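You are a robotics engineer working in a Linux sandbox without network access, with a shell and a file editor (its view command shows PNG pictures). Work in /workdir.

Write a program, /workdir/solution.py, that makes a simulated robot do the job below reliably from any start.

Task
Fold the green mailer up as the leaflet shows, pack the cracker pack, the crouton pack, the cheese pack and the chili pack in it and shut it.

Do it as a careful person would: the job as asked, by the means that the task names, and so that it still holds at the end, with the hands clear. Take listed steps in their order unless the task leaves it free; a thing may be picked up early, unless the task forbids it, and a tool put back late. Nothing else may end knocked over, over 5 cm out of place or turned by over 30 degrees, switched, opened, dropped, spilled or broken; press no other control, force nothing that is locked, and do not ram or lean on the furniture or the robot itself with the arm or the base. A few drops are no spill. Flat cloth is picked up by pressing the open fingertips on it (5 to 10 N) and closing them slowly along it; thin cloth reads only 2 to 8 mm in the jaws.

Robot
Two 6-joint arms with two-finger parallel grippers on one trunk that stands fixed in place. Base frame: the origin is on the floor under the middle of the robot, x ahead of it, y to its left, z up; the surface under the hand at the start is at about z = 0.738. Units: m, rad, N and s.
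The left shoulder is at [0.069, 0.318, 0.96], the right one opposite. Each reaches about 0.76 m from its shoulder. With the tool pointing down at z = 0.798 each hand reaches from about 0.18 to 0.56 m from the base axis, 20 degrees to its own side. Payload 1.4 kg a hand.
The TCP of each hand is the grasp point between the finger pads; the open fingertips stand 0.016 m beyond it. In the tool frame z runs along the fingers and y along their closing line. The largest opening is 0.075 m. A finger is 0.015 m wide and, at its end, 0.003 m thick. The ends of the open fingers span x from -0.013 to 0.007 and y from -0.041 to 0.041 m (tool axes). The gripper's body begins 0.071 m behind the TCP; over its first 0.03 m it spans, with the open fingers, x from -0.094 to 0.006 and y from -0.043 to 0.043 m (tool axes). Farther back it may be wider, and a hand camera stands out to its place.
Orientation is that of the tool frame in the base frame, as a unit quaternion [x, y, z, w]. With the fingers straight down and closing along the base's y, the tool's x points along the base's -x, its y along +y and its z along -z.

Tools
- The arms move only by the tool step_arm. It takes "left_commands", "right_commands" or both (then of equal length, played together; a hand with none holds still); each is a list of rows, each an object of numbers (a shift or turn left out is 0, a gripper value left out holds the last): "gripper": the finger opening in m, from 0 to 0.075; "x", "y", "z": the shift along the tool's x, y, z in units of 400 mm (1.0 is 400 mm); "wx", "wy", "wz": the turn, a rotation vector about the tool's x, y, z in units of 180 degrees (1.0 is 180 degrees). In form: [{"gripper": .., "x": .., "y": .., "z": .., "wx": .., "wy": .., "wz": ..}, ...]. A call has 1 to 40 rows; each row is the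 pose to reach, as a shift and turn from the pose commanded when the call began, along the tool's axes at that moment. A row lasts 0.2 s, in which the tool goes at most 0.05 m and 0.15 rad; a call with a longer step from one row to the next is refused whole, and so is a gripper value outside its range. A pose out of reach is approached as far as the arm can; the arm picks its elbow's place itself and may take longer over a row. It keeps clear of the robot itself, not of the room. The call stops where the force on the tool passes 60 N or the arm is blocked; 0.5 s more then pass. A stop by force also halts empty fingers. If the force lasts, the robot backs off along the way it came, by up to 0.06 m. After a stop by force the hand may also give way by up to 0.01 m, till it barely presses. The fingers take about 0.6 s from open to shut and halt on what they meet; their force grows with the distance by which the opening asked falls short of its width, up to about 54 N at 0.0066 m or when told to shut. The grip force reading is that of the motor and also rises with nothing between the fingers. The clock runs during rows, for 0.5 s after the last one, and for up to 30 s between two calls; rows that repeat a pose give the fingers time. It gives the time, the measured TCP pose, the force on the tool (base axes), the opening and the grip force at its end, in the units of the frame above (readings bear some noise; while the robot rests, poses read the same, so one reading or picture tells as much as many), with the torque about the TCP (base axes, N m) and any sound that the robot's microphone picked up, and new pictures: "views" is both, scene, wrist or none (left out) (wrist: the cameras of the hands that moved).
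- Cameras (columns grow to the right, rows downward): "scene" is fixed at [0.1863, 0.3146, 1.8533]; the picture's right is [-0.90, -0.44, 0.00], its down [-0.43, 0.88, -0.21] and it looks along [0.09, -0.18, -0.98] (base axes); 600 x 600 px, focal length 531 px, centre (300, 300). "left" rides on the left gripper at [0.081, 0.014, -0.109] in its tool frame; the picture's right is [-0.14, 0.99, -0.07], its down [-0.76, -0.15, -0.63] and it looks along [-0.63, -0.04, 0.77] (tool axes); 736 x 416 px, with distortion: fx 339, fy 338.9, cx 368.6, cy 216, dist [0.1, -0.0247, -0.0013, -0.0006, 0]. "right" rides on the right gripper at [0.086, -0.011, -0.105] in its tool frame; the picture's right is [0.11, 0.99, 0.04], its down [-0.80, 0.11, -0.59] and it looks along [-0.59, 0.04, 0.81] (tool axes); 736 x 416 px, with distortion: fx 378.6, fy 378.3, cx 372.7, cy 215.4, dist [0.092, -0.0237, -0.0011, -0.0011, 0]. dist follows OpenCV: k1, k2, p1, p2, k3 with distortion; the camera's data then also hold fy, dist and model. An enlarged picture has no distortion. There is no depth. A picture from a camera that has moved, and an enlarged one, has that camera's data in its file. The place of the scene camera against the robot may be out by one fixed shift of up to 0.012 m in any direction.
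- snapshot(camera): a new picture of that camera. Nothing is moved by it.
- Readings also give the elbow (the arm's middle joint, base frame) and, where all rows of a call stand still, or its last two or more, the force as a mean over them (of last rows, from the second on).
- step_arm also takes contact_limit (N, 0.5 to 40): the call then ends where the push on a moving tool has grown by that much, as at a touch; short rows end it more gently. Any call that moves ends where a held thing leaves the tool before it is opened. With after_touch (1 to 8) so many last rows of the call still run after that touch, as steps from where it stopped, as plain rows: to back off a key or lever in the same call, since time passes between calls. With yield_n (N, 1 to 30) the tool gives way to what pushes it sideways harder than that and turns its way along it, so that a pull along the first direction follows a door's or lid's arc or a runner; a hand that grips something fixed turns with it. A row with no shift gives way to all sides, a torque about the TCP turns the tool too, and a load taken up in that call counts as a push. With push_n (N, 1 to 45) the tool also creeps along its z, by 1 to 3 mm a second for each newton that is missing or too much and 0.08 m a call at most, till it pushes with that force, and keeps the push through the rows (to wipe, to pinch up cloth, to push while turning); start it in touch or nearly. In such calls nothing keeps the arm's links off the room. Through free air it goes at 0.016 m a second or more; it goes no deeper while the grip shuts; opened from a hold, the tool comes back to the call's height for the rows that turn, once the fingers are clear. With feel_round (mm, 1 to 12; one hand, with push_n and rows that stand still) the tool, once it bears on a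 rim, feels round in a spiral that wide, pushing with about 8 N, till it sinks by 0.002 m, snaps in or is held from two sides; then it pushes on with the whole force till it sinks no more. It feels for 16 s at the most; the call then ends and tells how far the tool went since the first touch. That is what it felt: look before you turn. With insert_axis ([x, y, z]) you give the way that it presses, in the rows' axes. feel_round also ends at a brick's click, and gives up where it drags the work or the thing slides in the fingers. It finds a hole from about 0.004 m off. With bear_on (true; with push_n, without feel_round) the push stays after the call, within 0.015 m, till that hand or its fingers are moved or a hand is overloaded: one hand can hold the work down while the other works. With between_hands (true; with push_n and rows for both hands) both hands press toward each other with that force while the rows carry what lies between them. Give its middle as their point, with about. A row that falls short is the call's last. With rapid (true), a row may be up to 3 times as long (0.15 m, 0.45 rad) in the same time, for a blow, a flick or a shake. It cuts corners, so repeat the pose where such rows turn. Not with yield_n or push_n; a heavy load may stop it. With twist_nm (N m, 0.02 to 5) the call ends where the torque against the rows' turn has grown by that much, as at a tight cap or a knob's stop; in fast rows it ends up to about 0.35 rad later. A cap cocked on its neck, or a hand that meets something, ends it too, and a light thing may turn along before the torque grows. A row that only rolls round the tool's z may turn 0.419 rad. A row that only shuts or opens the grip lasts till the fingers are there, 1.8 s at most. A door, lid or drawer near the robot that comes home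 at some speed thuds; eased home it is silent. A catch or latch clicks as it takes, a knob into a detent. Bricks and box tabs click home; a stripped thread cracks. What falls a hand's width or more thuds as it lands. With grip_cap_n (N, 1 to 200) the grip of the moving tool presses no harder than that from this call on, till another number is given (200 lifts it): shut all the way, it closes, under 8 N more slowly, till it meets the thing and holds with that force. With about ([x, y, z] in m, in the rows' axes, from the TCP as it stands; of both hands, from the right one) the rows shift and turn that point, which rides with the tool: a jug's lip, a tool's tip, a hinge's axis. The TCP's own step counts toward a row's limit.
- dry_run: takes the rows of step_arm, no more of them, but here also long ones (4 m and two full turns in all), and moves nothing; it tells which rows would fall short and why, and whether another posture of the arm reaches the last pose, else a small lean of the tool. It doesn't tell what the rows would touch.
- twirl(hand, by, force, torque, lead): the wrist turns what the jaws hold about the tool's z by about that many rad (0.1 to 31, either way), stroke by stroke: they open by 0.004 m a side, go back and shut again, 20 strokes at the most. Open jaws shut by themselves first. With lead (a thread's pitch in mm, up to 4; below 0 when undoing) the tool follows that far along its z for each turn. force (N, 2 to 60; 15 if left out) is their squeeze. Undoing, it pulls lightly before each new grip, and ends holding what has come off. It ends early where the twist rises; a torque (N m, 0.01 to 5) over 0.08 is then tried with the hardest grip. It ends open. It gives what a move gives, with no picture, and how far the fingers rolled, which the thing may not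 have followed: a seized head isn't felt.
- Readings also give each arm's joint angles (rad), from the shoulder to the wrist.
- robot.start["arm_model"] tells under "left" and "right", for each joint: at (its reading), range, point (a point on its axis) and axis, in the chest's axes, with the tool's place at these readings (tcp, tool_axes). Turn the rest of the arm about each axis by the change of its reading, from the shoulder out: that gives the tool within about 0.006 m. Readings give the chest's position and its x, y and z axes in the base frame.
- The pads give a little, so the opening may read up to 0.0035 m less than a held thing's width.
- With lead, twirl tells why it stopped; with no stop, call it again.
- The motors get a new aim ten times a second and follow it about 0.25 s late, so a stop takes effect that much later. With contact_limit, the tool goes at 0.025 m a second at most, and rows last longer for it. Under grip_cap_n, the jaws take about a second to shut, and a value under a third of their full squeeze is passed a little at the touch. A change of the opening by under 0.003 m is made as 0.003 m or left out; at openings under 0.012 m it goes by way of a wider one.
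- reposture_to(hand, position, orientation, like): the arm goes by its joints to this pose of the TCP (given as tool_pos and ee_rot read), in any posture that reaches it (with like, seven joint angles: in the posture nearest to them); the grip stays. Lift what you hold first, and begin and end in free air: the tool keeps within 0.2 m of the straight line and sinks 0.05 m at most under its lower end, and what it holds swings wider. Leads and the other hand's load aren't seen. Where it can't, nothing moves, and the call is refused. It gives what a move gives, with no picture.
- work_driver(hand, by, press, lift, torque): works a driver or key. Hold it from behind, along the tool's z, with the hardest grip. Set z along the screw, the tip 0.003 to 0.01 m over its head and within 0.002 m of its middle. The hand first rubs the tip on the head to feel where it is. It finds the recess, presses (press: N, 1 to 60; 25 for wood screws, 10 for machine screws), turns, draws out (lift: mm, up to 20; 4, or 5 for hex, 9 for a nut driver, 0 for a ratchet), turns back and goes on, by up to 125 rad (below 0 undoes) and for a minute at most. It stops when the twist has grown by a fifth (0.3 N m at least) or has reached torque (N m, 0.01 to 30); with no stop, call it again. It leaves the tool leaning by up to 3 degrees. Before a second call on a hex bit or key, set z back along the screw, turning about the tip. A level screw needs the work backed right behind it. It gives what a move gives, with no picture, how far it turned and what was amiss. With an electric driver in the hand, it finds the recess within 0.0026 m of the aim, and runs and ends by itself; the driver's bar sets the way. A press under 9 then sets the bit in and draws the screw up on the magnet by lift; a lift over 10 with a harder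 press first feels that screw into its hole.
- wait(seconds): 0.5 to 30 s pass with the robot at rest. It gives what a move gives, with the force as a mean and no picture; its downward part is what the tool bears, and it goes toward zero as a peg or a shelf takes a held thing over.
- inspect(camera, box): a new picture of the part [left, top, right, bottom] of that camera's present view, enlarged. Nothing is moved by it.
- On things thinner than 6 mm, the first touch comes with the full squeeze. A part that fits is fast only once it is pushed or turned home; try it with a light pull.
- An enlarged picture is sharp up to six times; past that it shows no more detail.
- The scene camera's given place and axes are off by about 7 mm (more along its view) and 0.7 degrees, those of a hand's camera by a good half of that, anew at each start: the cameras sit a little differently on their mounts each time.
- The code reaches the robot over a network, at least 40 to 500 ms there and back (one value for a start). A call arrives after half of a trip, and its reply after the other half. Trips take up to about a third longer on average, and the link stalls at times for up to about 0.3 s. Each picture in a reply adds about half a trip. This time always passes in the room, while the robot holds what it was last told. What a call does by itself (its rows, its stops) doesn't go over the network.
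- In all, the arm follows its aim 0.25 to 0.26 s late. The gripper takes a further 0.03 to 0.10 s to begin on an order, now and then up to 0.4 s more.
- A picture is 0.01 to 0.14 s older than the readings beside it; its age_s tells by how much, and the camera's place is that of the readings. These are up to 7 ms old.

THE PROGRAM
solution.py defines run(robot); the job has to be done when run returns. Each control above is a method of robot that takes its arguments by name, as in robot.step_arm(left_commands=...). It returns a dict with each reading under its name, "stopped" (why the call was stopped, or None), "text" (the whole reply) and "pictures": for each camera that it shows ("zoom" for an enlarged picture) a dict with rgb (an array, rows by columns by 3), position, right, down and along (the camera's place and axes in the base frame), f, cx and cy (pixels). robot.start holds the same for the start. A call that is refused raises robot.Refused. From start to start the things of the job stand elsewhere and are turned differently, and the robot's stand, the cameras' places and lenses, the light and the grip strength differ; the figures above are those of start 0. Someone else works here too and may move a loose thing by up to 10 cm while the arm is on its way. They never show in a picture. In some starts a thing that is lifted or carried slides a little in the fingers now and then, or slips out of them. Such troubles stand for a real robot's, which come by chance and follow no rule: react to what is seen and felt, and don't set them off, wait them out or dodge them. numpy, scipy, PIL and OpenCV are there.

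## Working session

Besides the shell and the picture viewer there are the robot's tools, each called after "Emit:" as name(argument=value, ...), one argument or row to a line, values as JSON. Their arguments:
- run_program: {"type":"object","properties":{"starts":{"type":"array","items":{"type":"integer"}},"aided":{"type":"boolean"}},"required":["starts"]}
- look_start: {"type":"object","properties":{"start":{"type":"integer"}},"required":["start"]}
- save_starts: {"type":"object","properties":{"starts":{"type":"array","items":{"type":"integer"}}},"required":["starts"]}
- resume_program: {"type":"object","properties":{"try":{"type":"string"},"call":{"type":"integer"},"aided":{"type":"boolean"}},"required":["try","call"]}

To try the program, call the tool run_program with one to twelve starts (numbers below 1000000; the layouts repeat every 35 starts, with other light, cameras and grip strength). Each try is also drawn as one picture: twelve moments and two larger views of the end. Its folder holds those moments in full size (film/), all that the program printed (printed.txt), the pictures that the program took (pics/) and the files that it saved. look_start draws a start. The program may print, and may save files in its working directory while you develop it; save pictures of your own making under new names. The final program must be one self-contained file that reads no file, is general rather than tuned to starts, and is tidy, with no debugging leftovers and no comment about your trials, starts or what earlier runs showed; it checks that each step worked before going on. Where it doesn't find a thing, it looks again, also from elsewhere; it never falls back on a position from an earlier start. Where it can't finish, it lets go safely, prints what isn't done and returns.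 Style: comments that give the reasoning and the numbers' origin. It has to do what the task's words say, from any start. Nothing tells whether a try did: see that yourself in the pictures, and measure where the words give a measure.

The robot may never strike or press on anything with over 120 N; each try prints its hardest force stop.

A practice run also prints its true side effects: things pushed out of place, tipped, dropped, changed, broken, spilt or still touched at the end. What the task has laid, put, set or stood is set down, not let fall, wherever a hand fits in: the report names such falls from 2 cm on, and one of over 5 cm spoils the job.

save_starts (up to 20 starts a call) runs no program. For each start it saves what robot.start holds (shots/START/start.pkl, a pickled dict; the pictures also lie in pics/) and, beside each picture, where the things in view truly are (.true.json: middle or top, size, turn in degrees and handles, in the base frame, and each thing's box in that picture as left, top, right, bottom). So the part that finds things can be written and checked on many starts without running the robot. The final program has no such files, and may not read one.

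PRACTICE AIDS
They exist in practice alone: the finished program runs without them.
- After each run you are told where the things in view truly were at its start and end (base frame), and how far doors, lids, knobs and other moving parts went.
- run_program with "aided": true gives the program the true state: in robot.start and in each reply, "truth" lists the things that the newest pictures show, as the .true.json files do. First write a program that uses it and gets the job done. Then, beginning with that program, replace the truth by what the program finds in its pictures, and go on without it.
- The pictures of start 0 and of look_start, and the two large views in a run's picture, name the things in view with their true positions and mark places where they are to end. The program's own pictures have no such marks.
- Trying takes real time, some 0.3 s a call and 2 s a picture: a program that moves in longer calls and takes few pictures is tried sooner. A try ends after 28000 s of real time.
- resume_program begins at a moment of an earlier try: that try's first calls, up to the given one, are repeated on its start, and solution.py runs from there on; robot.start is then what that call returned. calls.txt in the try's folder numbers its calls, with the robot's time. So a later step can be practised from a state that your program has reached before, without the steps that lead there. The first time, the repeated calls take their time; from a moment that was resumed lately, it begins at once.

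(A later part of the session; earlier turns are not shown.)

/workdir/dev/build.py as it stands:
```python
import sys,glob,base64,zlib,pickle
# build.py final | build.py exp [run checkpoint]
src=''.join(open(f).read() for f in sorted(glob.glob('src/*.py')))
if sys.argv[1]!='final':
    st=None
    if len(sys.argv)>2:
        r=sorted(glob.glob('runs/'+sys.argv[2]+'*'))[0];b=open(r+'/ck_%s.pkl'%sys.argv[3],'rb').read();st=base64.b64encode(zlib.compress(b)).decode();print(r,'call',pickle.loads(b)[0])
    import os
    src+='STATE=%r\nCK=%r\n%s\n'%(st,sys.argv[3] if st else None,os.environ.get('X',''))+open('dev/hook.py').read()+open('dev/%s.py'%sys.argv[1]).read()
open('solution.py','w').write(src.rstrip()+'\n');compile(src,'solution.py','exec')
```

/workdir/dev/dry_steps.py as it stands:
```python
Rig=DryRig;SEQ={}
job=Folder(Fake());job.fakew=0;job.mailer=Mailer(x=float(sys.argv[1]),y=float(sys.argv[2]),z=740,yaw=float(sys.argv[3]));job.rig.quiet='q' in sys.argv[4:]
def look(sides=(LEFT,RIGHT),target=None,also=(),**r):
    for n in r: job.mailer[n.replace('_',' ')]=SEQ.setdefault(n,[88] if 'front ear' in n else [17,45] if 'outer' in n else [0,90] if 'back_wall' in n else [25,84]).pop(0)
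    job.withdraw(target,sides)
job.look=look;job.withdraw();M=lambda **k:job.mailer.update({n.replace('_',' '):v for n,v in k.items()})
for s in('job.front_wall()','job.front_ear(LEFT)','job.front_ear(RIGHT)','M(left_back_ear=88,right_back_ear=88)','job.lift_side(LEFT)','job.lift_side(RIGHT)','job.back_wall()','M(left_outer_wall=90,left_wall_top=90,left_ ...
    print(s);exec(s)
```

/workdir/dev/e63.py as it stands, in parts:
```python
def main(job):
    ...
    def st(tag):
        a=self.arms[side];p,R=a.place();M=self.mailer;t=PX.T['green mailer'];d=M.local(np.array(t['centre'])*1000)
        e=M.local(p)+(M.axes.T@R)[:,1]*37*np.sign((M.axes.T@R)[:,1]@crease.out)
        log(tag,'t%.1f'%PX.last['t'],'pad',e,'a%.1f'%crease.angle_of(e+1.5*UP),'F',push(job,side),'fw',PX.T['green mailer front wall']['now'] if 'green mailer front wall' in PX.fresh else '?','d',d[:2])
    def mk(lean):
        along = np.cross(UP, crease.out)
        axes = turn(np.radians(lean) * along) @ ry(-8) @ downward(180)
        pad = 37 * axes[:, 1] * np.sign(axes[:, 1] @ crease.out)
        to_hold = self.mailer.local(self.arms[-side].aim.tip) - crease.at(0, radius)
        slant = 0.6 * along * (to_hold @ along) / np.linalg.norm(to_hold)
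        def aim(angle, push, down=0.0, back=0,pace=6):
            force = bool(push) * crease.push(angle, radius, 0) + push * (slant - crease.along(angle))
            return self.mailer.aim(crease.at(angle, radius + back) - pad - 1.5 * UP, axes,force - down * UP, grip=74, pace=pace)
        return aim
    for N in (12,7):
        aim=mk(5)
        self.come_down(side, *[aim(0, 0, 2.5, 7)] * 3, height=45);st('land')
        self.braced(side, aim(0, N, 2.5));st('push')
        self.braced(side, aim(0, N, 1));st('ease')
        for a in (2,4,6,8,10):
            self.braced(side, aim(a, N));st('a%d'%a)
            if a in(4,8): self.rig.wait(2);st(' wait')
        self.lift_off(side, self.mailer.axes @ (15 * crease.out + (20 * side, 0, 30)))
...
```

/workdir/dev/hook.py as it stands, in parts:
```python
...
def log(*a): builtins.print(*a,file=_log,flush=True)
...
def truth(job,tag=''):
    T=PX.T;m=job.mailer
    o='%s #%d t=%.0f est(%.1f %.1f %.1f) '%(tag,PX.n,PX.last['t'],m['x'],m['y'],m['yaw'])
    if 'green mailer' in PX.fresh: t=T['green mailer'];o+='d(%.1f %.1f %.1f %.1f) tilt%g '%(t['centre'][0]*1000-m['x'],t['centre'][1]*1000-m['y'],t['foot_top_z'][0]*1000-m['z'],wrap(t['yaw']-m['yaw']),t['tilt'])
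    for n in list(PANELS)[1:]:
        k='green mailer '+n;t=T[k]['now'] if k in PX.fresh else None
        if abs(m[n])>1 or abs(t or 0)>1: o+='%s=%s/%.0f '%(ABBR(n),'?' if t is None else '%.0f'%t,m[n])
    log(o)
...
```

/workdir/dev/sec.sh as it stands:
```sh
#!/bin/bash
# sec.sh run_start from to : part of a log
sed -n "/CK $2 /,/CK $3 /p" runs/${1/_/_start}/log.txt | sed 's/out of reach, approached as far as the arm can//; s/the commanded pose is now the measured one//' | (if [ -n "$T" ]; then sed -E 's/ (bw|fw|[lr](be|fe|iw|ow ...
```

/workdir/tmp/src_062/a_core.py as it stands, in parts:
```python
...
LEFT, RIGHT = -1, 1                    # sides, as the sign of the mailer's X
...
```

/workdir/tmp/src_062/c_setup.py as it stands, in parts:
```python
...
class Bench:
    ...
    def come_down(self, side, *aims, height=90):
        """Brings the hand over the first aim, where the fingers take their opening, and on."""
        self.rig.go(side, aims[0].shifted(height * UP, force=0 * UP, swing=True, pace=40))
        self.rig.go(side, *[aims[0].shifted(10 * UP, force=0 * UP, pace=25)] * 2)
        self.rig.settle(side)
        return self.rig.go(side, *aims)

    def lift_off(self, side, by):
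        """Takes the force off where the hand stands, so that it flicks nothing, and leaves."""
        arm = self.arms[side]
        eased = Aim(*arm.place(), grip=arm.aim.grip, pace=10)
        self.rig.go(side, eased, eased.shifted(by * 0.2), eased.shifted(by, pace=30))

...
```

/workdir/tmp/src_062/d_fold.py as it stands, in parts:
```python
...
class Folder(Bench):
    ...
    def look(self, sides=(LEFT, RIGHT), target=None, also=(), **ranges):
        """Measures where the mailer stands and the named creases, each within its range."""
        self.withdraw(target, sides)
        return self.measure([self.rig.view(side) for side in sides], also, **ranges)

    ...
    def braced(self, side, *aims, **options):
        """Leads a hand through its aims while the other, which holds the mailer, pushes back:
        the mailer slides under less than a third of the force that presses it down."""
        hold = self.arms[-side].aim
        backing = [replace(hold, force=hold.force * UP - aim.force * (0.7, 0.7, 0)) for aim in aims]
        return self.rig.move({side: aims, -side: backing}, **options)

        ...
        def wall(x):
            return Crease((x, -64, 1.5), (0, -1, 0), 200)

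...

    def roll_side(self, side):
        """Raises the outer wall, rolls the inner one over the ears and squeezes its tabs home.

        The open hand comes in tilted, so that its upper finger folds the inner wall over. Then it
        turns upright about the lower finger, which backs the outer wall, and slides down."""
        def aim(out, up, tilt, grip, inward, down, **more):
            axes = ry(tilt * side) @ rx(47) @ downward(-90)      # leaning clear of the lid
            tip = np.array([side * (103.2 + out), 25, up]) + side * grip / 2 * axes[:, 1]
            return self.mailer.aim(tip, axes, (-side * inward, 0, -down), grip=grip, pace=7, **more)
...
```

```bash
cd /workdir && cat runs/063_start1/log.txt
```

```text
land t328.6 pad [ -36.9 -135.3    1.7] a1.3 F [ 0.5  0.6 -2.9] fw 0.0 d [12.6  4.2]
push t332.9 pad [ -39.  -119.     2.9] a3.0 F [ 4.2 11.3 -3.5] fw -0.0 d [13.6  5.2]
ease t333.8 pad [ -38.9 -118.8    3.3] a3.4 F [ 4.  11.1 -1.6] fw -0.0 d [13.6  5.2]
a2 t334.7 pad [ -39.  -118.2    3.7] a3.9 F [ 3.8 10.6  0.1] fw 0.2 d [13.6  5.2]
a4 t335.6 pad [ -39.  -118.2    4. ] a4.2 F [ 3.5 10.3  1.4] fw 0.2 d [13.6  5.2]
 wait t338.4 pad [ -39.1 -118.2    3.9] a4.1 F [ 3.5 10.2  1.5] fw 0.2 d [13.6  5.2]
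a6 t339.3 pad [ -39.1 -118.1    4.2] a4.4 F [3.2 9.9 2.8] fw 0.3 d [13.6  5.2]
a8 t340.2 pad [ -39.1 -118.     5.5] a5.8 F [ 3.3 10.1  2.8] fw 1.4 d [13.6  5.2]
 wait t342.9 pad [ -39.1 -118.     5.5] a5.8 F [ 3.3 10.1  2.8] fw 1.4 d [13.6  5.2]
a10 t343.8 pad [ -39.2 -117.9    7.8] a8.3 F [ 3.2 10.2  3.2] fw 3.2 d [13.6  5.2]
land t357.6 pad [ -36.1 -135.6    2. ] a1.6 F [ 0.6  0.9 -4.3] fw 1.0 d [13.5  3.5]
push t360.5 pad [ -37.4 -123.2    2.5] a2.4 F [ 3.   7.3 -5.1] fw 0.9 d [13.5  3.5]
ease t361.4 pad [ -37.4 -123.     2.7] a2.6 F [ 2.9  7.1 -3.7] fw 0.9 d [13.5  3.5]
a2 t362.6 pad [ -37.9 -122.7    3.2] a3.1 F [ 2.6  6.6 -1.2] fw 1.0 d [13.5  3.5]
a4 t363.5 pad [ -37.7 -122.7    3.6] a3.5 F [2.2 6.3 0.5] fw 1.2 d [13.5  3.5]
 wait t366.2 pad [ -37.7 -122.7    3.6] a3.5 F [2.2 6.3 0.5] fw 1.2 d [13.5  3.5]
a6 t367.1 pad [ -37.7 -122.3    4.4] a4.3 F [2.2 6.1 1.1] fw 1.7 d [13.5  3.5]
a8 t368.0 pad [ -37.8 -122.2    7.5] a7.3 F [2.3 6.4 0.9] fw 4.4 d [13.5  3.5]
 wait t370.7 pad [ -37.8 -122.2    7.4] a7.2 F [2.3 6.4 1. ] fw 4.4 d [13.5  3.5]
a10 t371.6 pad [ -37.6 -121.8   10.3] a10.1 F [2.3 6.6 1.1] fw 6.8 d [13.5  3.5]
land t383.9 pad [ -36.4 -135.3    1.8] a1.5 F [ 0.7  0.8 -4.2] fw 0.5 d [14.   4.3]
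push t388.2 pad [ -40.  -119.7    2.8] a2.8 F [ 4.4 11.4 -4. ] fw 0.4 d [14.   4.3]
fast t389.5 pad [-11.4 -58.4  50.6] a96.3 F [0.  1.2 0.2] fw 0.0 d [14.   5.3]
 wait t392.2 pad [-12.4 -57.2  50.4] a97.6 F [-0.   0.7  0.6] fw 0.0 d [14.   5.3]
end t393.7 pad [-31.3 -71.8  78.4] a84.3 F [-0.3 -0.3  0.8] fw 0.0 d [14.   5.3]
real 131 cpu 2
```

```bash
cd /workdir && python3 - <<'E'
s=open('dev/e63.py').read()
i=s.index('    for N in (12,7)')
s=s[:i].replace('def mk(lean):','def mk(lean,sl):').replace('slant = 0.6 *','slant = sl *')+'''    fw=lambda:PX.T['green mailer front wall']['now']
    for N,lean,sl,top in ((12,5,.6,18),(12,5,0,18),(7,5,.6,18),(7,5,0,40)):
        aim=mk(lean,sl);log('TRIAL',N,lean,sl)
        self.come_down(side, *[aim(0, 0, 2.5, 7)] * 3, height=45)
        self.braced(side, aim(0, N, 2.5),aim(0, N, 1));st('ease')
        for a in range(4,top+1,2):
            self.braced(side, aim(a, N));st('a%d'%a)
            if fw()<a-12: break
        self.lift_off(side, self.mailer.axes @ (15 * crease.out + (20 * side, 0, 30)))
        self.look([LEFT],front_wall=(0,30));truth(job)
'''
open('dev/e63.py','w').write(s)
E
python3 dev/build.py e63 062_start1 laid
```

```text
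runs/062_start1 call 160
```

Emit:
resume_program(
  try="062_start1",
  call=160,
  aided=true,
)

```text
start 1: the program ran to its end; ended at 415 s after 71 calls; force stops 0; side effects: tb box is still touched; picture: runs/064_start1/film.png
truly, at the start (base frame, m): green mailer middle [0.351, 0.107, 0.749], turned -67.0 degrees; cracker pack middle [0.536, -0.257, 0.756], turned 66.0 degrees; green mailer inside top [0.355, 0.109, 0.751], turned -67.0 degrees; crouton pack middle [0.457, 0.395, 0.756], turned 153.0 degrees; cheese pack middle [0.299, 0.473, 0.756], turned -127.0 degrees; chili pack middle [0.622, 0.021, 0.756], turned 104.0 degrees; green mailer left inner wall middle [0.273, 0.296, 0.749], turned to 0.0 degrees (shut 90.0, open 0.0); green mailer left wall top middle [0.286, 0.264, 0.749], turned to 0.0 degrees (shut 90.0, open 0.0); green mailer left outer wall middle [0.299, 0.232, 0.749], turned to 0.0 degrees (shut 90.0, open 0.0); green mailer left back ear middle [0.389, 0.262, 0.749], turned to 0.0 degrees (shut 90.0, open 0.0); green mailer left front ear middle [0.215, 0.19, 0.749], turned to -0.0 degrees (shut 90.0, open 0.0); green mailer left lid wing middle [0.483, 0.287, 0.749], turned to 0.0 degrees (shut 90.0, open 0.0); green mailer back wall middle [0.439, 0.144, 0.749], turned to -0.0 degrees (shut 90.0, open 0.0); green mailer front wall middle [0.263, 0.071, 0.749], turned to 0.0 degrees (shut 90.0, open 0.0); green mailer lid middle [0.526, 0.18, 0.749], turned to 0.0 degrees (shut 90.0, open 0.0); green mailer tuck flap middle [0.609, 0.214, 0.749], turned to -0.0 degrees (shut 90.0, open 0.0)
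truly, at the end (base frame, m): green mailer middle [0.384, -0.002, 0.749], turned -94.0 degrees; cracker pack middle [0.402, -0.357, 0.756], turned -9.0 degrees; green mailer inside top [0.388, -0.003, 0.751], turned -94.0 degrees; crouton pack middle [0.457, 0.395, 0.756], turned 153.0 degrees; cheese pack middle [0.299, 0.473, 0.756], turned -127.0 degrees; chili pack middle [0.57, 0.452, 0.756], turned 106.0 degrees; green mailer back wall middle [0.479, -0.008, 0.749], turned to 0.0 degrees (shut 90.0, open 0.0); green mailer front wall middle [0.289, 0.003, 0.749], turned to 0.0 degrees (shut 90.0, open 0.0); green mailer right outer wall middle [0.376, -0.137, 0.749], turned to 0.2 degrees (shut 90.0, open 0.0); green mailer right front ear middle [0.282, -0.125, 0.749], turned to 0.0 degrees (shut 90.0, open 0.0); green mailer right wall top middle [0.373, -0.172, 0.749], turned to 0.0 degrees (shut 90.0, open 0.0); green mailer left outer wall middle [0.392, 0.132, 0.749], turned to 0.1 degrees (shut 90.0, open 0.0); green mailer left back ear middle [0.486, 0.12, 0.749], turned to 0.1 degrees (shut 90.0, open 0.0); green mailer left front ear middle [0.298, 0.132, 0.749], turned to 0.0 degrees (shut 90.0, open 0.0); green mailer right inner wall middle [0.371, -0.206, 0.75], turned to 0.0 degrees (shut 90.0, open 0.0); green mailer lid middle [0.573, -0.014, 0.749], turned to -0.0 degrees (shut 90.0, open 0.0)
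truly, parts that move: green mailer left inner wall turns from 90 (shut) to 0 (open) degrees: 0 at the start, 0 to 0 on the way, -0 at the end; green mailer left wall top turns from 90 (shut) to 0 (open) degrees: 0 at the start, 0 to 0 on the way, -0 at the end; green mailer left outer wall turns from 90 (shut) to 0 (open) degrees: 0 at the start, 0 to 0.1 on the way, 0.1 at the end; green mailer left back ear turns from 90 (shut) to 0 (open) degrees: 0 at the start, 0 to 0.1 on the way, 0.1 at the end; green mailer left front ear turns from 90 (shut) to 0 (open) degrees: -0 at the start, -0 to -0 on the way, 0 at the end; green mailer left lid wing turns from 90 (shut) to 0 (open) degrees: 0 at the start, 0 to 0 on the way, 0 at the end; green mailer back wall turns from 90 (shut) to 0 (open) degrees: -0 at the start, -0 to -0 on the way, 0 at the end; green mailer front wall turns from 90 (shut) to 0 (open) degrees: 0 at the start, 0 to 10.7 on the way, 0 at the end
```

```bash
cd /workdir && cat runs/064_start1/log.txt | sed -E 's/ t[0-9.]+ / /; s/ +/ /g'
```

```text
TRIAL 12 5 0.6
ease pad [ -39.3 -118.7 3.3] a3.4 F [ 4.3 11.5 -3. ] fw 0.0 d [12.1 4.7]
a4 pad [ -38.7 -118.4 5.2] a5.5 F [ 4. 11.1 -0.9] fw 1.0 d [12.1 4.7]
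a6 pad [ -38.9 -118.5 5.3] a5.6 F [ 3.7 10.8 0.6] fw 1.0 d [12.1 4.7]
a8 pad [ -39. -118.2 7.3] a7.7 F [ 3.7 10.8 1. ] fw 2.8 d [12.1 4.7]
a10 pad [ -39. -118.1 8.8] a9.2 F [ 3.6 10.8 1.5] fw 4.5 d [12.1 4.7]
a12 pad [ -39.1 -118. 11.1] a11.6 F [ 3.8 11.2 0.7] fw 6.4 d [12.1 4.7]
a14 pad [ -39.4 -117.6 12.3] a12.9 F [ 3.5 10.8 1.9] fw 7.6 d [12.1 4.7]
a16 pad [ -39.4 -117.8 13.5] a14.1 F [ 3.6 11. 1.3] fw 8.5 d [12.1 4.7]
a18 pad [ -39.4 -117.8 13.5] a14.1 F [ 3.3 10.7 2.1] fw 8.6 d [12.1 4.7]
 #182 t=347 est(381.8 11.1 -90.0) d(4.2 -14.1 -3.3 -3.0) tilt0 
TRIAL 12 5 0
ease pad [ -42.3 -121.2 3. ] a3.0 F [ 2.1 11.4 -2. ] fw 0.0 d [13.1 3.2]
a4 pad [ -42.2 -120.9 4.8] a4.8 F [ 1.8 10.9 0.6] fw 0.9 d [13.1 3.2]
a6 pad [ -42.1 -120.7 6.2] a6.3 F [ 1.8 11. 0.5] fw 2.0 d [13.1 3.2]
a8 pad [ -42.8 -119.6 7.4] a7.5 F [ 1.8 10.8 1.6] fw 3.1 d [14.1 4.2]
a10 pad [ -43.3 -119. 9. ] a9.3 F [ 1.8 10.7 1.9] fw 4.1 d [14.1 4.2]
a12 pad [ -43.4 -118.4 11.4] a11.9 F [ 1.8 10.8 1.9] fw 6.4 d [14.1 4.2]
a14 pad [ -43.5 -118.2 12.9] a13.3 F [ 1.7 10.7 2.3] fw 7.6 d [14.1 4.2]
a16 pad [ -43.6 -118.1 13.7] a14.2 F [ 1.5 10.6 2.7] fw 8.3 d [14.1 4.2]
a18 pad [ -43.8 -117.8 15.1] a15.7 F [ 1.4 10.3 3.2] fw 9.3 d [14.1 5.2]
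 #197 t=370 est(382.2 11.6 -90.7) d(3.8 -13.6 -3.3 -2.3) tilt0 
TRIAL 7 5 0.6
ease pad [ -38.5 -124.2 2.4] a2.3 F [ 2.9 7.3 -3.4] fw 0.0 d [13.6 2. ]
a4 pad [ -38.5 -123.7 3.9] a3.8 F [2.4 6.6 0.2] fw 0.4 d [13.6 2. ]
a6 pad [ -38.6 -123.6 4.4] a4.3 F [2.3 6.4 1.3] fw 0.9 d [13.6 2. ]
a8 pad [ -38.8 -123.6 6.9] a6.6 F [2.3 6.6 1.7] fw 3.0 d [13.6 2. ]
a10 pad [ -38.8 -123.3 9.6] a9.2 F [2.4 6.9 1. ] fw 5.4 d [13.6 2. ]
a12 pad [ -38.7 -122.9 11.5] a11.1 F [2.3 6.9 1.8] fw 7.1 d [13.6 2. ]
a14 pad [ -38.9 -122.5 12.7] a12.3 F [2.2 6.9 2.5] fw 8.2 d [13.6 2. ]
a16 pad [ -38.8 -122.5 14.4] a13.8 F [2.1 6.9 2.8] fw 9.5 d [13.6 2. ]
a18 pad [ -38.8 -122.1 15.9] a15.3 F [2. 6.9 2.9] fw 10.7 d [13.6 2. ]
 #214 t=393 est(380.0 11.7 -90.7) d(4.0 -13.7 -3.3 -2.3) tilt0 
TRIAL 7 5 0
ease pad [ -41.2 -123. 2.3] a2.2 F [ 1.9 6.9 -3.5] fw 0.0 d [13.7 4.1]
a4 pad [ -41.2 -122.6 3.5] a3.4 F [1.4 6.1 0.3] fw 0.3 d [13.7 4.1]
a6 pad [ -41.2 -122.3 4. ] a3.9 F [1. 5.7 2.4] fw 0.6 d [13.7 4.1]
a8 pad [ -41.6 -122.1 6.4] a6.3 F [1.2 5.9 1.9] fw 2.8 d [13.7 4.1]
a10 pad [ -41.4 -122.1 9. ] a8.8 F [1.3 6.3 1.8] fw 4.8 d [13.7 4.1]
a12 pad [ -41.4 -121.5 10.8] a10.6 F [1.1 6.2 2.7] fw 6.8 d [13.7 4.1]
a14 pad [ -41.7 -121.3 12.1] a11.9 F [1. 6.1 3.7] fw 7.8 d [13.7 4.1]
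a16 pad [ -41.7 -121.2 13.8] a13.5 F [0.9 6.2 3.5] fw 9.2 d [13.7 4.1]
a18 pad [ -41.9 -120.9 14.8] a14.6 F [0.8 6. 4.1] fw 10.1 d [13.7 4.1]
a20 pad [-20.9 -76. 32. ] a69.4 F [-0.1 0.6 1.2] fw 0.0 d [13.7 4.1]
 #231 t=414 est(380.3 11.2 -90.7) d(3.7 -13.2 -3.3 -3.3) tilt0 
real 181 cpu 2
```

```bash
cd /workdir && sed -i 's/((12,5,.6,18),(12,5,0,18),(7,5,.6,18),(7,5,0,40))/((12,5,.6,40),(16,5,.6,44))/; s/range(4,top+1,2)/[6,12]+list(range(16,top+1,2))/; s/if fw()<a-12: break/if fw()<a-20: break/' dev/e63.py && python3 dev/build.py e63 062_start1 laid
```

```text
runs/062_start1 call 160
```

Emit:
resume_program(
  try="062_start1",
  call=160,
  aided=true,
)

```text
start 1: the program ran to its end; ended at 381 s after 51 calls; force stops 0; side effects: tb box is still touched; tb box back is still touched; picture: runs/065_start1/film.png
truly, at the start (base frame, m): green mailer middle [0.351, 0.107, 0.749], turned -67.0 degrees; cracker pack middle [0.536, -0.257, 0.756], turned 66.0 degrees; green mailer inside top [0.355, 0.109, 0.751], turned -67.0 degrees; crouton pack middle [0.457, 0.395, 0.756], turned 153.0 degrees; cheese pack middle [0.299, 0.473, 0.756], turned -127.0 degrees; chili pack middle [0.622, 0.021, 0.756], turned 104.0 degrees; green mailer left inner wall middle [0.273, 0.296, 0.749], turned to 0.0 degrees (shut 90.0, open 0.0); green mailer left wall top middle [0.286, 0.264, 0.749], turned to 0.0 degrees (shut 90.0, open 0.0); green mailer left outer wall middle [0.299, 0.232, 0.749], turned to 0.0 degrees (shut 90.0, open 0.0); green mailer left back ear middle [0.389, 0.262, 0.749], turned to 0.0 degrees (shut 90.0, open 0.0); green mailer left front ear middle [0.215, 0.19, 0.749], turned to -0.0 degrees (shut 90.0, open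 0.0); green mailer left lid wing middle [0.483, 0.287, 0.749], turned to 0.0 degrees (shut 90.0, open 0.0); green mailer back wall middle [0.439, 0.144, 0.749], turned to -0.0 degrees (shut 90.0, open 0.0); green mailer front wall middle [0.263, 0.071, 0.749], turned to 0.0 degrees (shut 90.0, open 0.0); green mailer lid middle [0.526, 0.18, 0.749], turned to 0.0 degrees (shut 90.0, open 0.0); green mailer tuck flap middle [0.609, 0.214, 0.749], turned to -0.0 degrees (shut 90.0, open 0.0)
truly, at the end (base frame, m): green mailer middle [0.404, -0.009, 0.749], turned -99.0 degrees; cracker pack middle [0.402, -0.357, 0.756], turned -9.0 degrees; green mailer inside top [0.407, -0.01, 0.751], turned -99.0 degrees; crouton pack middle [0.457, 0.395, 0.756], turned 153.0 degrees; cheese pack middle [0.299, 0.473, 0.756], turned -127.0 degrees; chili pack middle [0.57, 0.452, 0.756], turned 106.0 degrees; green mailer front wall middle [0.31, 0.006, 0.75], turned to 1.4 degrees (shut 90.0, open 0.0); green mailer right front ear middle [0.29, -0.121, 0.75], turned to 0.1 degrees (shut 90.0, open 0.0); green mailer right outer wall middle [0.382, -0.142, 0.749], turned to 0.2 degrees (shut 90.0, open 0.0); green mailer back wall middle [0.498, -0.025, 0.749], turned to -0.0 degrees (shut 90.0, open 0.0); green mailer right wall top middle [0.376, -0.177, 0.75], turned to 0.0 degrees (shut 90.0, open 0.0); green mailer left front ear middle [0.331, 0.133, 0.75], turned to 0.1 degrees (shut 90.0, open 0.0); green mailer left outer wall middle [0.425, 0.124, 0.749], turned to 0.2 degrees (shut 90.0, open 0.0); green mailer right inner wall middle [0.37, -0.211, 0.75], turned to 0.0 degrees (shut 90.0, open 0.0); green mailer left wall top middle [0.431, 0.158, 0.75], turned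 to 0.0 degrees (shut 90.0, open 0.0); green mailer left back ear middle [0.517, 0.102, 0.749], turned to 0.1 degrees (shut 90.0, open 0.0)
truly, parts that move: green mailer left inner wall turns from 90 (shut) to 0 (open) degrees: 0 at the start, 0 to 0 on the way, -0 at the end; green mailer left wall top turns from 90 (shut) to 0 (open) degrees: 0 at the start, 0 to 0 on the way, 0 at the end; green mailer left outer wall turns from 90 (shut) to 0 (open) degrees: 0 at the start, 0 to 0.3 on the way, 0.2 at the end; green mailer left back ear turns from 90 (shut) to 0 (open) degrees: 0 at the start, 0 to 0.1 on the way, 0.1 at the end; green mailer left front ear turns from 90 (shut) to 0 (open) degrees: -0 at the start, -0 to 0.1 on the way, 0.1 at the end; green mailer left lid wing turns from 90 (shut) to 0 (open) degrees: 0 at the start, 0 to 0 on the way, 0 at the end; green mailer back wall turns from 90 (shut) to 0 (open) degrees: -0 at the start, -0 to -0 on the way, -0 at the end; green mailer front wall turns from 90 (shut) to 0 (open) degrees: 0 at the start, 0 to 15.6 on the way, 1.4 at the end
```

```bash
cd /workdir && cat runs/065_start1/log.txt | sed -E 's/ t[0-9.]+ / /; s/ +/ /g'
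```

```text
TRIAL 12 5 0.6
ease pad [ -38.1 -119.3 3.2] a3.3 F [ 4. 11.2 -2.2] fw 0.0 d [13.9 4.6]
a6 pad [ -37.8 -118.9 5. ] a5.2 F [ 3.2 10.4 2. ] fw 1.0 d [13.9 4.6]
a12 pad [ -38. -118.2 10.8] a11.2 F [ 3.1 10.6 3. ] fw 5.6 d [13.9 4.6]
a16 pad [ -38.3 -118.2 14.1] a14.6 F [ 3.2 10.9 2.5] fw 9.0 d [13.9 4.6]
a18 pad [ -38.3 -118.1 14.1] a14.6 F [ 2.9 10.5 3.3] fw 9.0 d [13.9 4.6]
a20 pad [ -38.3 -118. 14.4] a14.9 F [ 2.5 10.1 4.5] fw 9.4 d [13.9 4.6]
a22 pad [ -38.4 -118. 14.8] a15.3 F [2.2 9.9 5.4] fw 9.7 d [13.9 4.6]
a24 pad [ -38.3 -117.7 17.4] a18.0 F [ 2.6 10.5 3.7] fw 12.0 d [13.9 4.6]
a26 pad [ -38.3 -117.6 17.6] a18.2 F [ 2.2 10.1 4.7] fw 12.4 d [13.9 4.6]
a28 pad [ -38.2 -117. 20.7] a21.4 F [ 2.7 10.7 2.4] fw 14.9 d [12.9 4.6]
a30 pad [ -38.1 -116.7 20.8] a21.5 F [ 2.3 10.3 3.3] fw 14.9 d [12.9 4.6]
a32 pad [ -38.6 -116.5 21.5] a22.2 F [ 2. 10. 4.5] fw 15.6 d [12.9 4.6]
a34 pad [-11.8 -59.3 36.1] a97.4 F [0.5 2.8 2.3] fw 0.1 d [11.9 1.6]
 #185 t=348 est(385.5 11.0 -90.3) d(3.5 -14.0 -3.3 -2.7) tilt0 
TRIAL 16 5 0.6
ease pad [ -44.2 -125.5 3.2] a3.0 F [ 5.6 16. -2.4] fw 0.2 d [12. -4.5]
 > 191 left hand out of reach, approached as far as the arm can: row 2 (row 2: the arm would meet the other arm; short by 0.003 m and 0.0
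a6 pad [ 16.3 -16.6 42.8] a137.9 F [-0.2 0.3 0.3] fw 1.4 d [19.9 21.6]
 > 194 left hand out of reach, approached as far as the arm can: row 1 (row 1: the arm would meet the other arm; short by 0.008 m and 0.0
 > 194 right hand out of reach, approached as far as the arm can: row 1 (row 1: the arm would meet the other arm; short by 0.019 m and 0.
a12 pad [ 16.3 -16.6 42.8] a137.9 F [-0.2 0.3 0.3] fw 1.4 d [19.9 20.6]
 > 197 left hand out of reach, approached as far as the arm can: row 1 (row 1: the arm would meet the other arm; short by 0.009 m and 0.0
 > 197 right hand out of reach, approached as far as the arm can: row 1 (row 1: the arm would meet the other arm; short by 0.019 m and 0.
a16 pad [ 16.3 -16.6 42.8] a137.9 F [-0.3 0.3 0.3] fw 1.4 d [19.9 18.6]
 > 200 left hand out of reach, approached as far as the arm can: row 1 (row 1: the arm would meet the other arm; short by 0.009 m and 0.0
 > 200 right hand out of reach, approached as far as the arm can: row 1 (row 1: the arm would meet the other arm; short by 0.019 m and 0.
a18 pad [ 16.4 -16.2 42.7] a138.2 F [-0.4 0.1 0.3] fw 1.4 d [19.9 18.6]
 > 203 left hand out of reach, approached as far as the arm can: row 1 (row 1: the arm would meet the other arm; short by 0.009 m and 0.0
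 > 203 right hand out of reach, approached as far as the arm can: row 1 (row 1: the arm would meet the other arm; short by 0.02 m and 0.0
a20 pad [ 16.4 -16.2 42.7] a138.2 F [-0.4 0.1 0.3] fw 1.4 d [19.9 18.6]
 > 206 left hand out of reach, approached as far as the arm can: row 1 (row 1: the arm would meet the other arm; short by 0.009 m and 0.0
 > 206 right hand out of reach, approached as far as the arm can: row 1 (row 1: the arm would meet the other arm; short by 0.019 m and 0.
a22 pad [ 16.4 -16.2 42.7] a138.2 F [-0.4 0.1 0.3] fw 1.4 d [19.9 18.6]
 #211 t=380 est(400.7 5.6 -96.4) d(3.3 -14.6 -3.3 -2.6) tilt0 fw=1/0 
real 122 cpu 1
```

```bash
cd /workdir
for s in 2 8; do K='r(be|fe)' W=150 bash dev/sec.sh 062_$s lsR tray | grep -E 'roll_side|heard|pin_ears' | sed -E 's/d\([^)]*\)//; s/roll_side/rs/' | head -$((s==2?12:22)); done; cat dev/dry3.py; cat dev/dry.py | head -70
```

```text
 #442 pin_ears:20 r tip[102 31 15] off[3 -4 4] w30 F[-1.5 3.9 -15.6]  lbe=92 lfe=93 low=42 lwt=12 riw=36 rwt=13
 #460 rs:17 l tip[-250 25 39] off[-1 0 1] w60 F[0.7 1.3 -0.4]  bw=88 fw=87 lwt=12 riw=36 rlw=-2 rwt=13
 #462 rs:18 l tip[-81 35 31] off[3 10 11] w42 F[1.8 -0.5 -3.1]  bw=88 lbe=92 lfe=92 liw=40 low=90 lwt=99 rwt=13
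 #463 rs:20 l tip[-95 28 17] off[5 3 5] w21 F[0.1 2.4 -18.2]  lbe=90 lfe=90 liw=80 low=89 lwt=86 riw=36 rwt=13
 #464 rs:21 l tip[-97 23 10] off[-2 -2 -2] w22 F[-0.5 -0.4 -23.4]  lbe=90 lfe=90 liw=81 low=89 lwt=85 riw=36 rwt=13
 #465 rs:20 l tip[-96 29 17] off[4 4 5] w17 F[-0.1 0.6 -15.4]  lbe=90 lfe=90 liw=93 low=89 lwt=77 riw=36 rwt=13
 #466 rs:21 l tip[-99 22 10] off[-4 -3 -2] w21 F[0.2 0.8 -30.9]  lbe=90 lfe=90 liw=92 low=89 lwt=78 riw=36 rwt=13
 #467 rs:20 l tip[-99 30 19] off[0 5 7] w9 F[1.4 2.8 -20.1]  lbe=90 lfe=90 liw=110 low=90 lwt=71 riw=36 rwt=13
   > 468 heard: click, click
 #468 rs:21 l tip[-98 23 8] off[-3 -2 -4] w20 F[-0.4 -0.4 -34.4]  lbe=90 lfe=90 liw=86 low=90 lwt=93 riw=36 rwt=13
 #469 rs:23 l tip[-100 31 18] off[0 6 6] w9 F[1.5 1.7 -15.4]  lbe=90 lfe=90 liw=87 low=90 lwt=94 riw=36 rwt=13
 #479 rs:17 r tip[249 26 37] off[0 1 -1] w60 F[0.7 -1.1 0.1]  bw=88 lbe=90 lfe=90 liw=87 low=90 lwt=94 riw=36 rwt=13
 #415 pin_ears:20 r tip[102 31 16] off[3 -4 5] w30 F[-1.5 3.4 -13.6]  lbe=90 lfe=90 liw=1 low=46 lwt=15 riw=1 row=24 rwt=12
 #430 rs:17 l tip[-249 26 37] off[0 1 -1] w60 F[-0.8 -0.6 1.1]  bw=89 fw=87 liw=1 lwt=15 riw=1 row=21 rwt=12
 #432 rs:18 l tip[-77 32 29] off[8 7 9] w42 F[0.6 -1.2 -2. ]  lbe=90 lfe=90 liw=40 low=90 lwt=99 riw=1 row=21 rwt=12
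 #433 rs:20 l tip[-96 26 16] off[4 1 4] w8 F[0.8 2.2 -17.7]  lbe=90 lfe=90 liw=109 low=90 lwt=71 riw=1 row=21 rwt=12
   > 434 heard: click, click
 #434 rs:21 l tip[-96 23 9] off[-1 -2 -3] w20 F[0.3 -0.1 -25.2]  lbe=90 lfe=90 liw=89 low=90 lwt=90 riw=1 row=21 rwt=12
 #435 rs:23 l tip[-96 29 16] off[4 4 4] w8 F[0.5 1. -13.1]  lbe=90 lfe=90 liw=89 low=90 lwt=92 riw=1 row=21 rwt=12
 #445 rs:17 r tip[249 24 37] off[0 -1 -1] w60 F[-0. 0.1 0.1]  bw=88 fw=88 lbe=90 lfe=90 liw=89 low=90 lwt=92 riw=1 rwt=12
 #447 rs:18 r tip[80 35 29] off[-5 10 9] w42 F[-1.4 -0.8 -3.2]  lbe=90 lfe=90 liw=89 low=90 lwt=92 riw=39 row=90 rwt=100
 #448 rs:20 r tip[98 27 15] off[-1 2 3] w8 F[-0.4 0.9 -14.6]  lbe=90 lfe=90 liw=89 low=90 lwt=92 riw=110 row=90 rwt=70
   > 449 heard: click, click
 #449 rs:21 r tip[96 23 8] off[1 -2 -4] w20 F[0.6 -0.2 -24.1]  lbe=90 lfe=90 liw=89 low=90 lwt=92 riw=89 row=90 rwt=90
 #450 rs:23 r tip[98 29 15] off[-2 4 3] w8 F[-1. 2.1 -14.9]  lbe=90 lfe=90 liw=89 low=90 lwt=92 riw=89 row=90 rwt=91
"""dry3.py x 'code': dry-run code on the sources, the mailer at x"""
import glob,sys,os
src=''.join(open(f).read() for f in sorted(glob.glob('src/*.py')));lib=open('dev/drylib.py').read().replace('cc[0]<205','cc[0]<225')
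exec(src);exec(lib)
Rig=DryRig
SEQ={}
def look(self,sides=(LEFT,RIGHT),target=None,also=(),**r):
    for n in r:
        n=n.replace('_',' ')
        if SEQ.get(n): self.mailer[n]=SEQ[n].pop(0)
    self.withdraw(target,sides);return []
Folder.look=look;Folder.measure=lambda *a,**k:[];DryRig.view=lambda *a:None;Packer.held_off=lambda *a:0;Packer.covers_floor=Folder.pinch=Bench.sight_pack=Bench.holds=lambda *a:True
def new(x=380,y=0,yaw=-90,**k):
    global job
    job=Job(Fake());job.fakew=0;job.table=Table.__new__(Table);job.table.ahead=np.array([1.,0,0]);job.table.edge=x-85;job.mailer.update(x=x,y=y,yaw=yaw);job.mailer.update({n.replace('_',' '):v for n,v in k.items()});job.rig.quiet=True;job.withdraw();job.rig.quiet=False;return job
TRAY={n:90 for n in PANELS if n not in('floor','lid','tuck flap') and 'wing' not in n}
exec(sys.argv[1] if len(sys.argv)>1 else sys.stdin.read())
"""offline: python3 dev/dry.py x y yaw [steps]  -> joint margins and clearances per move"""
import glob,sys
exec(''.join(open(f).read() for f in sorted(glob.glob('src/*.py'))))
exec(open('dev/drylib.py').read())
exec(open('dev/dry_steps.py').read())
```

```bash
cd /workdir && cat dev/drylib.py; for s in 3 5; do K='fw|bw|[lr](fe)' W=120 bash dev/sec.sh 062_$s feR beR | grep -E 'prise:19|fold_over:28' ; done;  for s in 2 8 19; do K='fw|bw|[lr](fe)' W=120 bash dev/sec.sh 062_$s feR beR | grep -E 'prise:19|fold_over:28' | grep -oE '[lr]be=[0-9]+' | tr '\n' ' '; echo; done
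```

```text
from scipy.spatial import cKDTree
np.set_printoptions(precision=0,suppress=True,linewidth=200)
def cyl(a,b,r,n=10):
    d=(b-a)/np.linalg.norm(b-a);u=np.cross(d,[.3,.5,.8]);u/=np.linalg.norm(u);v=np.cross(d,u)
    return np.array([p+r*(u*np.cos(t)+v*np.sin(t)) for p in np.linspace(a,b,int(np.linalg.norm(b-a)/12)+2) for t in np.arange(n)*2*np.pi/n])
def body(arm,q,g):
    tip,R,_=arm.chain(q);P={}
    f=[]
    for z in np.arange(0,88,4.):
        x0=np.interp(z,[0,54,68,88],[-5,-55,-93,-93]);t=np.interp(z,[0,27,70],[2.5,6,23])
        f+=[(x,s*(g/2+y),-z) for x in np.linspace(x0,6,int((6-x0)/6)+2) for y in(0,t) for s in(-1,1)]
    f=np.array(f);P['tip']=tip+f[f[:,2]>-25]@R.T;P['finger']=tip+f[f[:,2]<=-25]@R.T
    P['rail']=tip+np.array([(x,y,z) for x in np.linspace(-97,6,12) for y in np.linspace(-43,43,10) for z in(-87,-104)])@R.T
    w=tip-R@WRIST_TO_TIP;c=tip+R@CAMERA
    P['cam']=np.r_[cyl(c-R[:,0]*15,c+R[:,0]*15,20),cyl(c-R[:,0]*100,c,6,4)]
    A=turn([0,0,q[0]]);W=A@turn([0,sum(q[1:4]),0]);j=w-W[:,2]*WRIST_LINK;a=q[1]+q[2];e=j-245*(A[:,0]*np.sin(a)+UP*np.cos(a))
    P['wrist']=np.r_[cyl(w+R[:,2]*80,w-R[:,2]*30,29),cyl(w,w-W[:,0]*80,32),cyl(w,j,33),cyl(j-W[:,1]*38,j+W[:,1]*38,32)];P['arm']=cyl(j,e,40)
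    return P
def cloud(m):
    G=np.argwhere(PANEL_MAP[::2,::2]>=0)[:,::-1]*2.-350;G=np.c_[G,0*G[:,0]];L=panel_at(G);F=list(zip(*m.frames()))
    return np.array([F[l][0]@p+F[l][1] for p,l in zip(G,L)]),L
def say(*a,last=[0]):
    if a!=last[0]: print(*a)
    last[0]=a
class Fake:
    Refused=KeyError
    start={h+k:v for h,y in(('left',.3),('right',-.3)) for k,v in(('_tool_pos',[.3,y,.96]),('_ee_rot',[0,1,0,0]),('_width',.075))}
class DryRig(Rig):
    quiet=False;worst=9
    def anchor(s,side): pass
    def wait(s,t): pass
    def move(s,paths,**o):
        C,L=cloud(job.mailer);T=cKDTree(C);near={};mg=9;aa=(999,)
        for i in range(max(map(len,paths.values()))):
            pairs=[(s.arms[k],p[min(i,len(p)-1)]) for k,p in paths.items()];n=min(max(a.rows_to(x) for a,x in pairs),5)
            for a,x in pairs:
                if a.margin(x)<mg: mg=a.margin(x);q=a.command(x);mj=(a.name[0],i,int(np.minimum(q-JOINT_LOW,JOINT_HIGH-q).argmin()))
            for k in range(1,n+1 if not s.quiet else 0):
                for a,x in pairs:
                    p,R=a.between(x,k/n);a.qc=a.solve(p+R@TCP_TO_TIP,R);keep=a.aim;cc=p+R@(TCP_TO_TIP+CAMERA)
                    if cc[0]<205 and 760<cc[2]<890: near[a.name[0]+' BODY']=min(near.get(a.name[0]+' BODY',(99,)),(round(cc[0]-190),i))
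                    a.aim=replace(keep,force=0*UP);p,R=a.between(replace(x,force=0*UP),k/n);a.aim=keep;a.qa=a.solve(p+R@TCP_TO_TIP,R)
                    for part,P in body(a,a.solve(p+R@TCP_TO_TIP,R),x.grip).items():
                        if part=='tip' and not x.swing: continue
                        d,j=T.query(P,distance_upper_bound=15);c=[(d.min(),list(PANELS)[L[j[d.argmin()]]])] if d.min()<15 else []
                        c+=[((P[:,2]-job.mailer['z']).min(),'table'),(np.max([P[:,0]-160,P[:,2]-890,840-P[:,2]],0).min(),'chest')]
                        for dd,w in c:
                            if dd<12: key=a.name[0]+' '+part+'~'+w;near[key]=min(near.get(key,(99,)),(round(dd),i))
                for w,off in(('qc',15),('qa',0)):
                    B=[np.concatenate([P for n_,P in body(a,getattr(a,w,a.read),a.aim.grip).items() if w=='qa' or n_ in('wrist','arm')]) for a in s.arms.values()]
                    aa=min(aa,(round(min(200,cKDTree(B[0]).query(B[1],distance_upper_bound=70)[0].min()))-off,i,w))
            for a,x in pairs: a.aim=replace(x,swing=False);a.read=a.command(replace(x,force=0*UP));a.width=max(x.grip,job.fakew)
        s.worst=min(s.worst,mg);f=sys._getframe(1);f=f.f_back if f.f_code.co_name in('go','braced') else f
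        if mg<.08 or near or aa[0]<30: say('  ',f.f_code.co_name,('MARGIN %.2f %s'%(mg,mj))*int(mg<.08),('ARMS %d@%d %s'%aa)*int(aa[0]<30) if not s.quiet else '','; '.join('%s %d@%d'%(k,*v) for k,v in near.items()))
        return True
 #252 prise:19 l tip[-106 86 43] off[-4 0 -5] w75 F[0.4 -0.1 0.4] d(2 5 -1) lbe=11
 #260 prise:19 l tip[-109 82 30] off[-8 -4 -8] w75 F[0.9 0.1 1. ] d(2 6 -1) lbe=35
 #273 fold_over:28 l tip[-138 88 71] off[2 -2 -6] w0 F[-1. -0.9 2.7] d(-1 7 -1) lbe=93
 #289 prise:19 r tip[107 87 44] off[5 1 -4] w75 F[-0.9 0.1 -0.4] d(2 6 -1) lbe=93 rbe=12
 #297 prise:19 r tip[110 82 30] off[9 -4 -7] w75 F[-0.7 -0.4 2.3] d(3 7 -1) lbe=93 rbe=38
 #308 fold_over:28 r tip[140 87 72] off[0 -3 -6] w0 F[0.8 -0.6 3. ] d(2 6 -1) lbe=93 rbe=90
 #276 prise:19 l tip[-105 86 44] off[-4 0 -4] w75 F[0.3 -0.3 2.3] d(-4 2 -1) lbe=13
 #287 fold_over:28 l tip[-140 84 74] off[1 -2 -5] w0 F[-0.5 0. 1.4] d(-4 3 -1) lbe=92
 #307 prise:19 r tip[106 86 45] off[5 0 -4] w75 F[-0.6 -0.2 0.9] d(-2 5 -0) lbe=92 rbe=15
 #318 fold_over:28 r tip[142 82 73] off[2 -4 -4] w0 F[0.3 0.2 1. ] d(-1 6 -0) lbe=92 rbe=89
lbe=13 lbe=92 lbe=92 rbe=13 lbe=92 rbe=95 
lbe=14 lbe=90 lbe=90 rbe=15 lbe=90 rbe=90 
lbe=16 lbe=94 lbe=93 rbe=14 lbe=93 rbe=91 
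```

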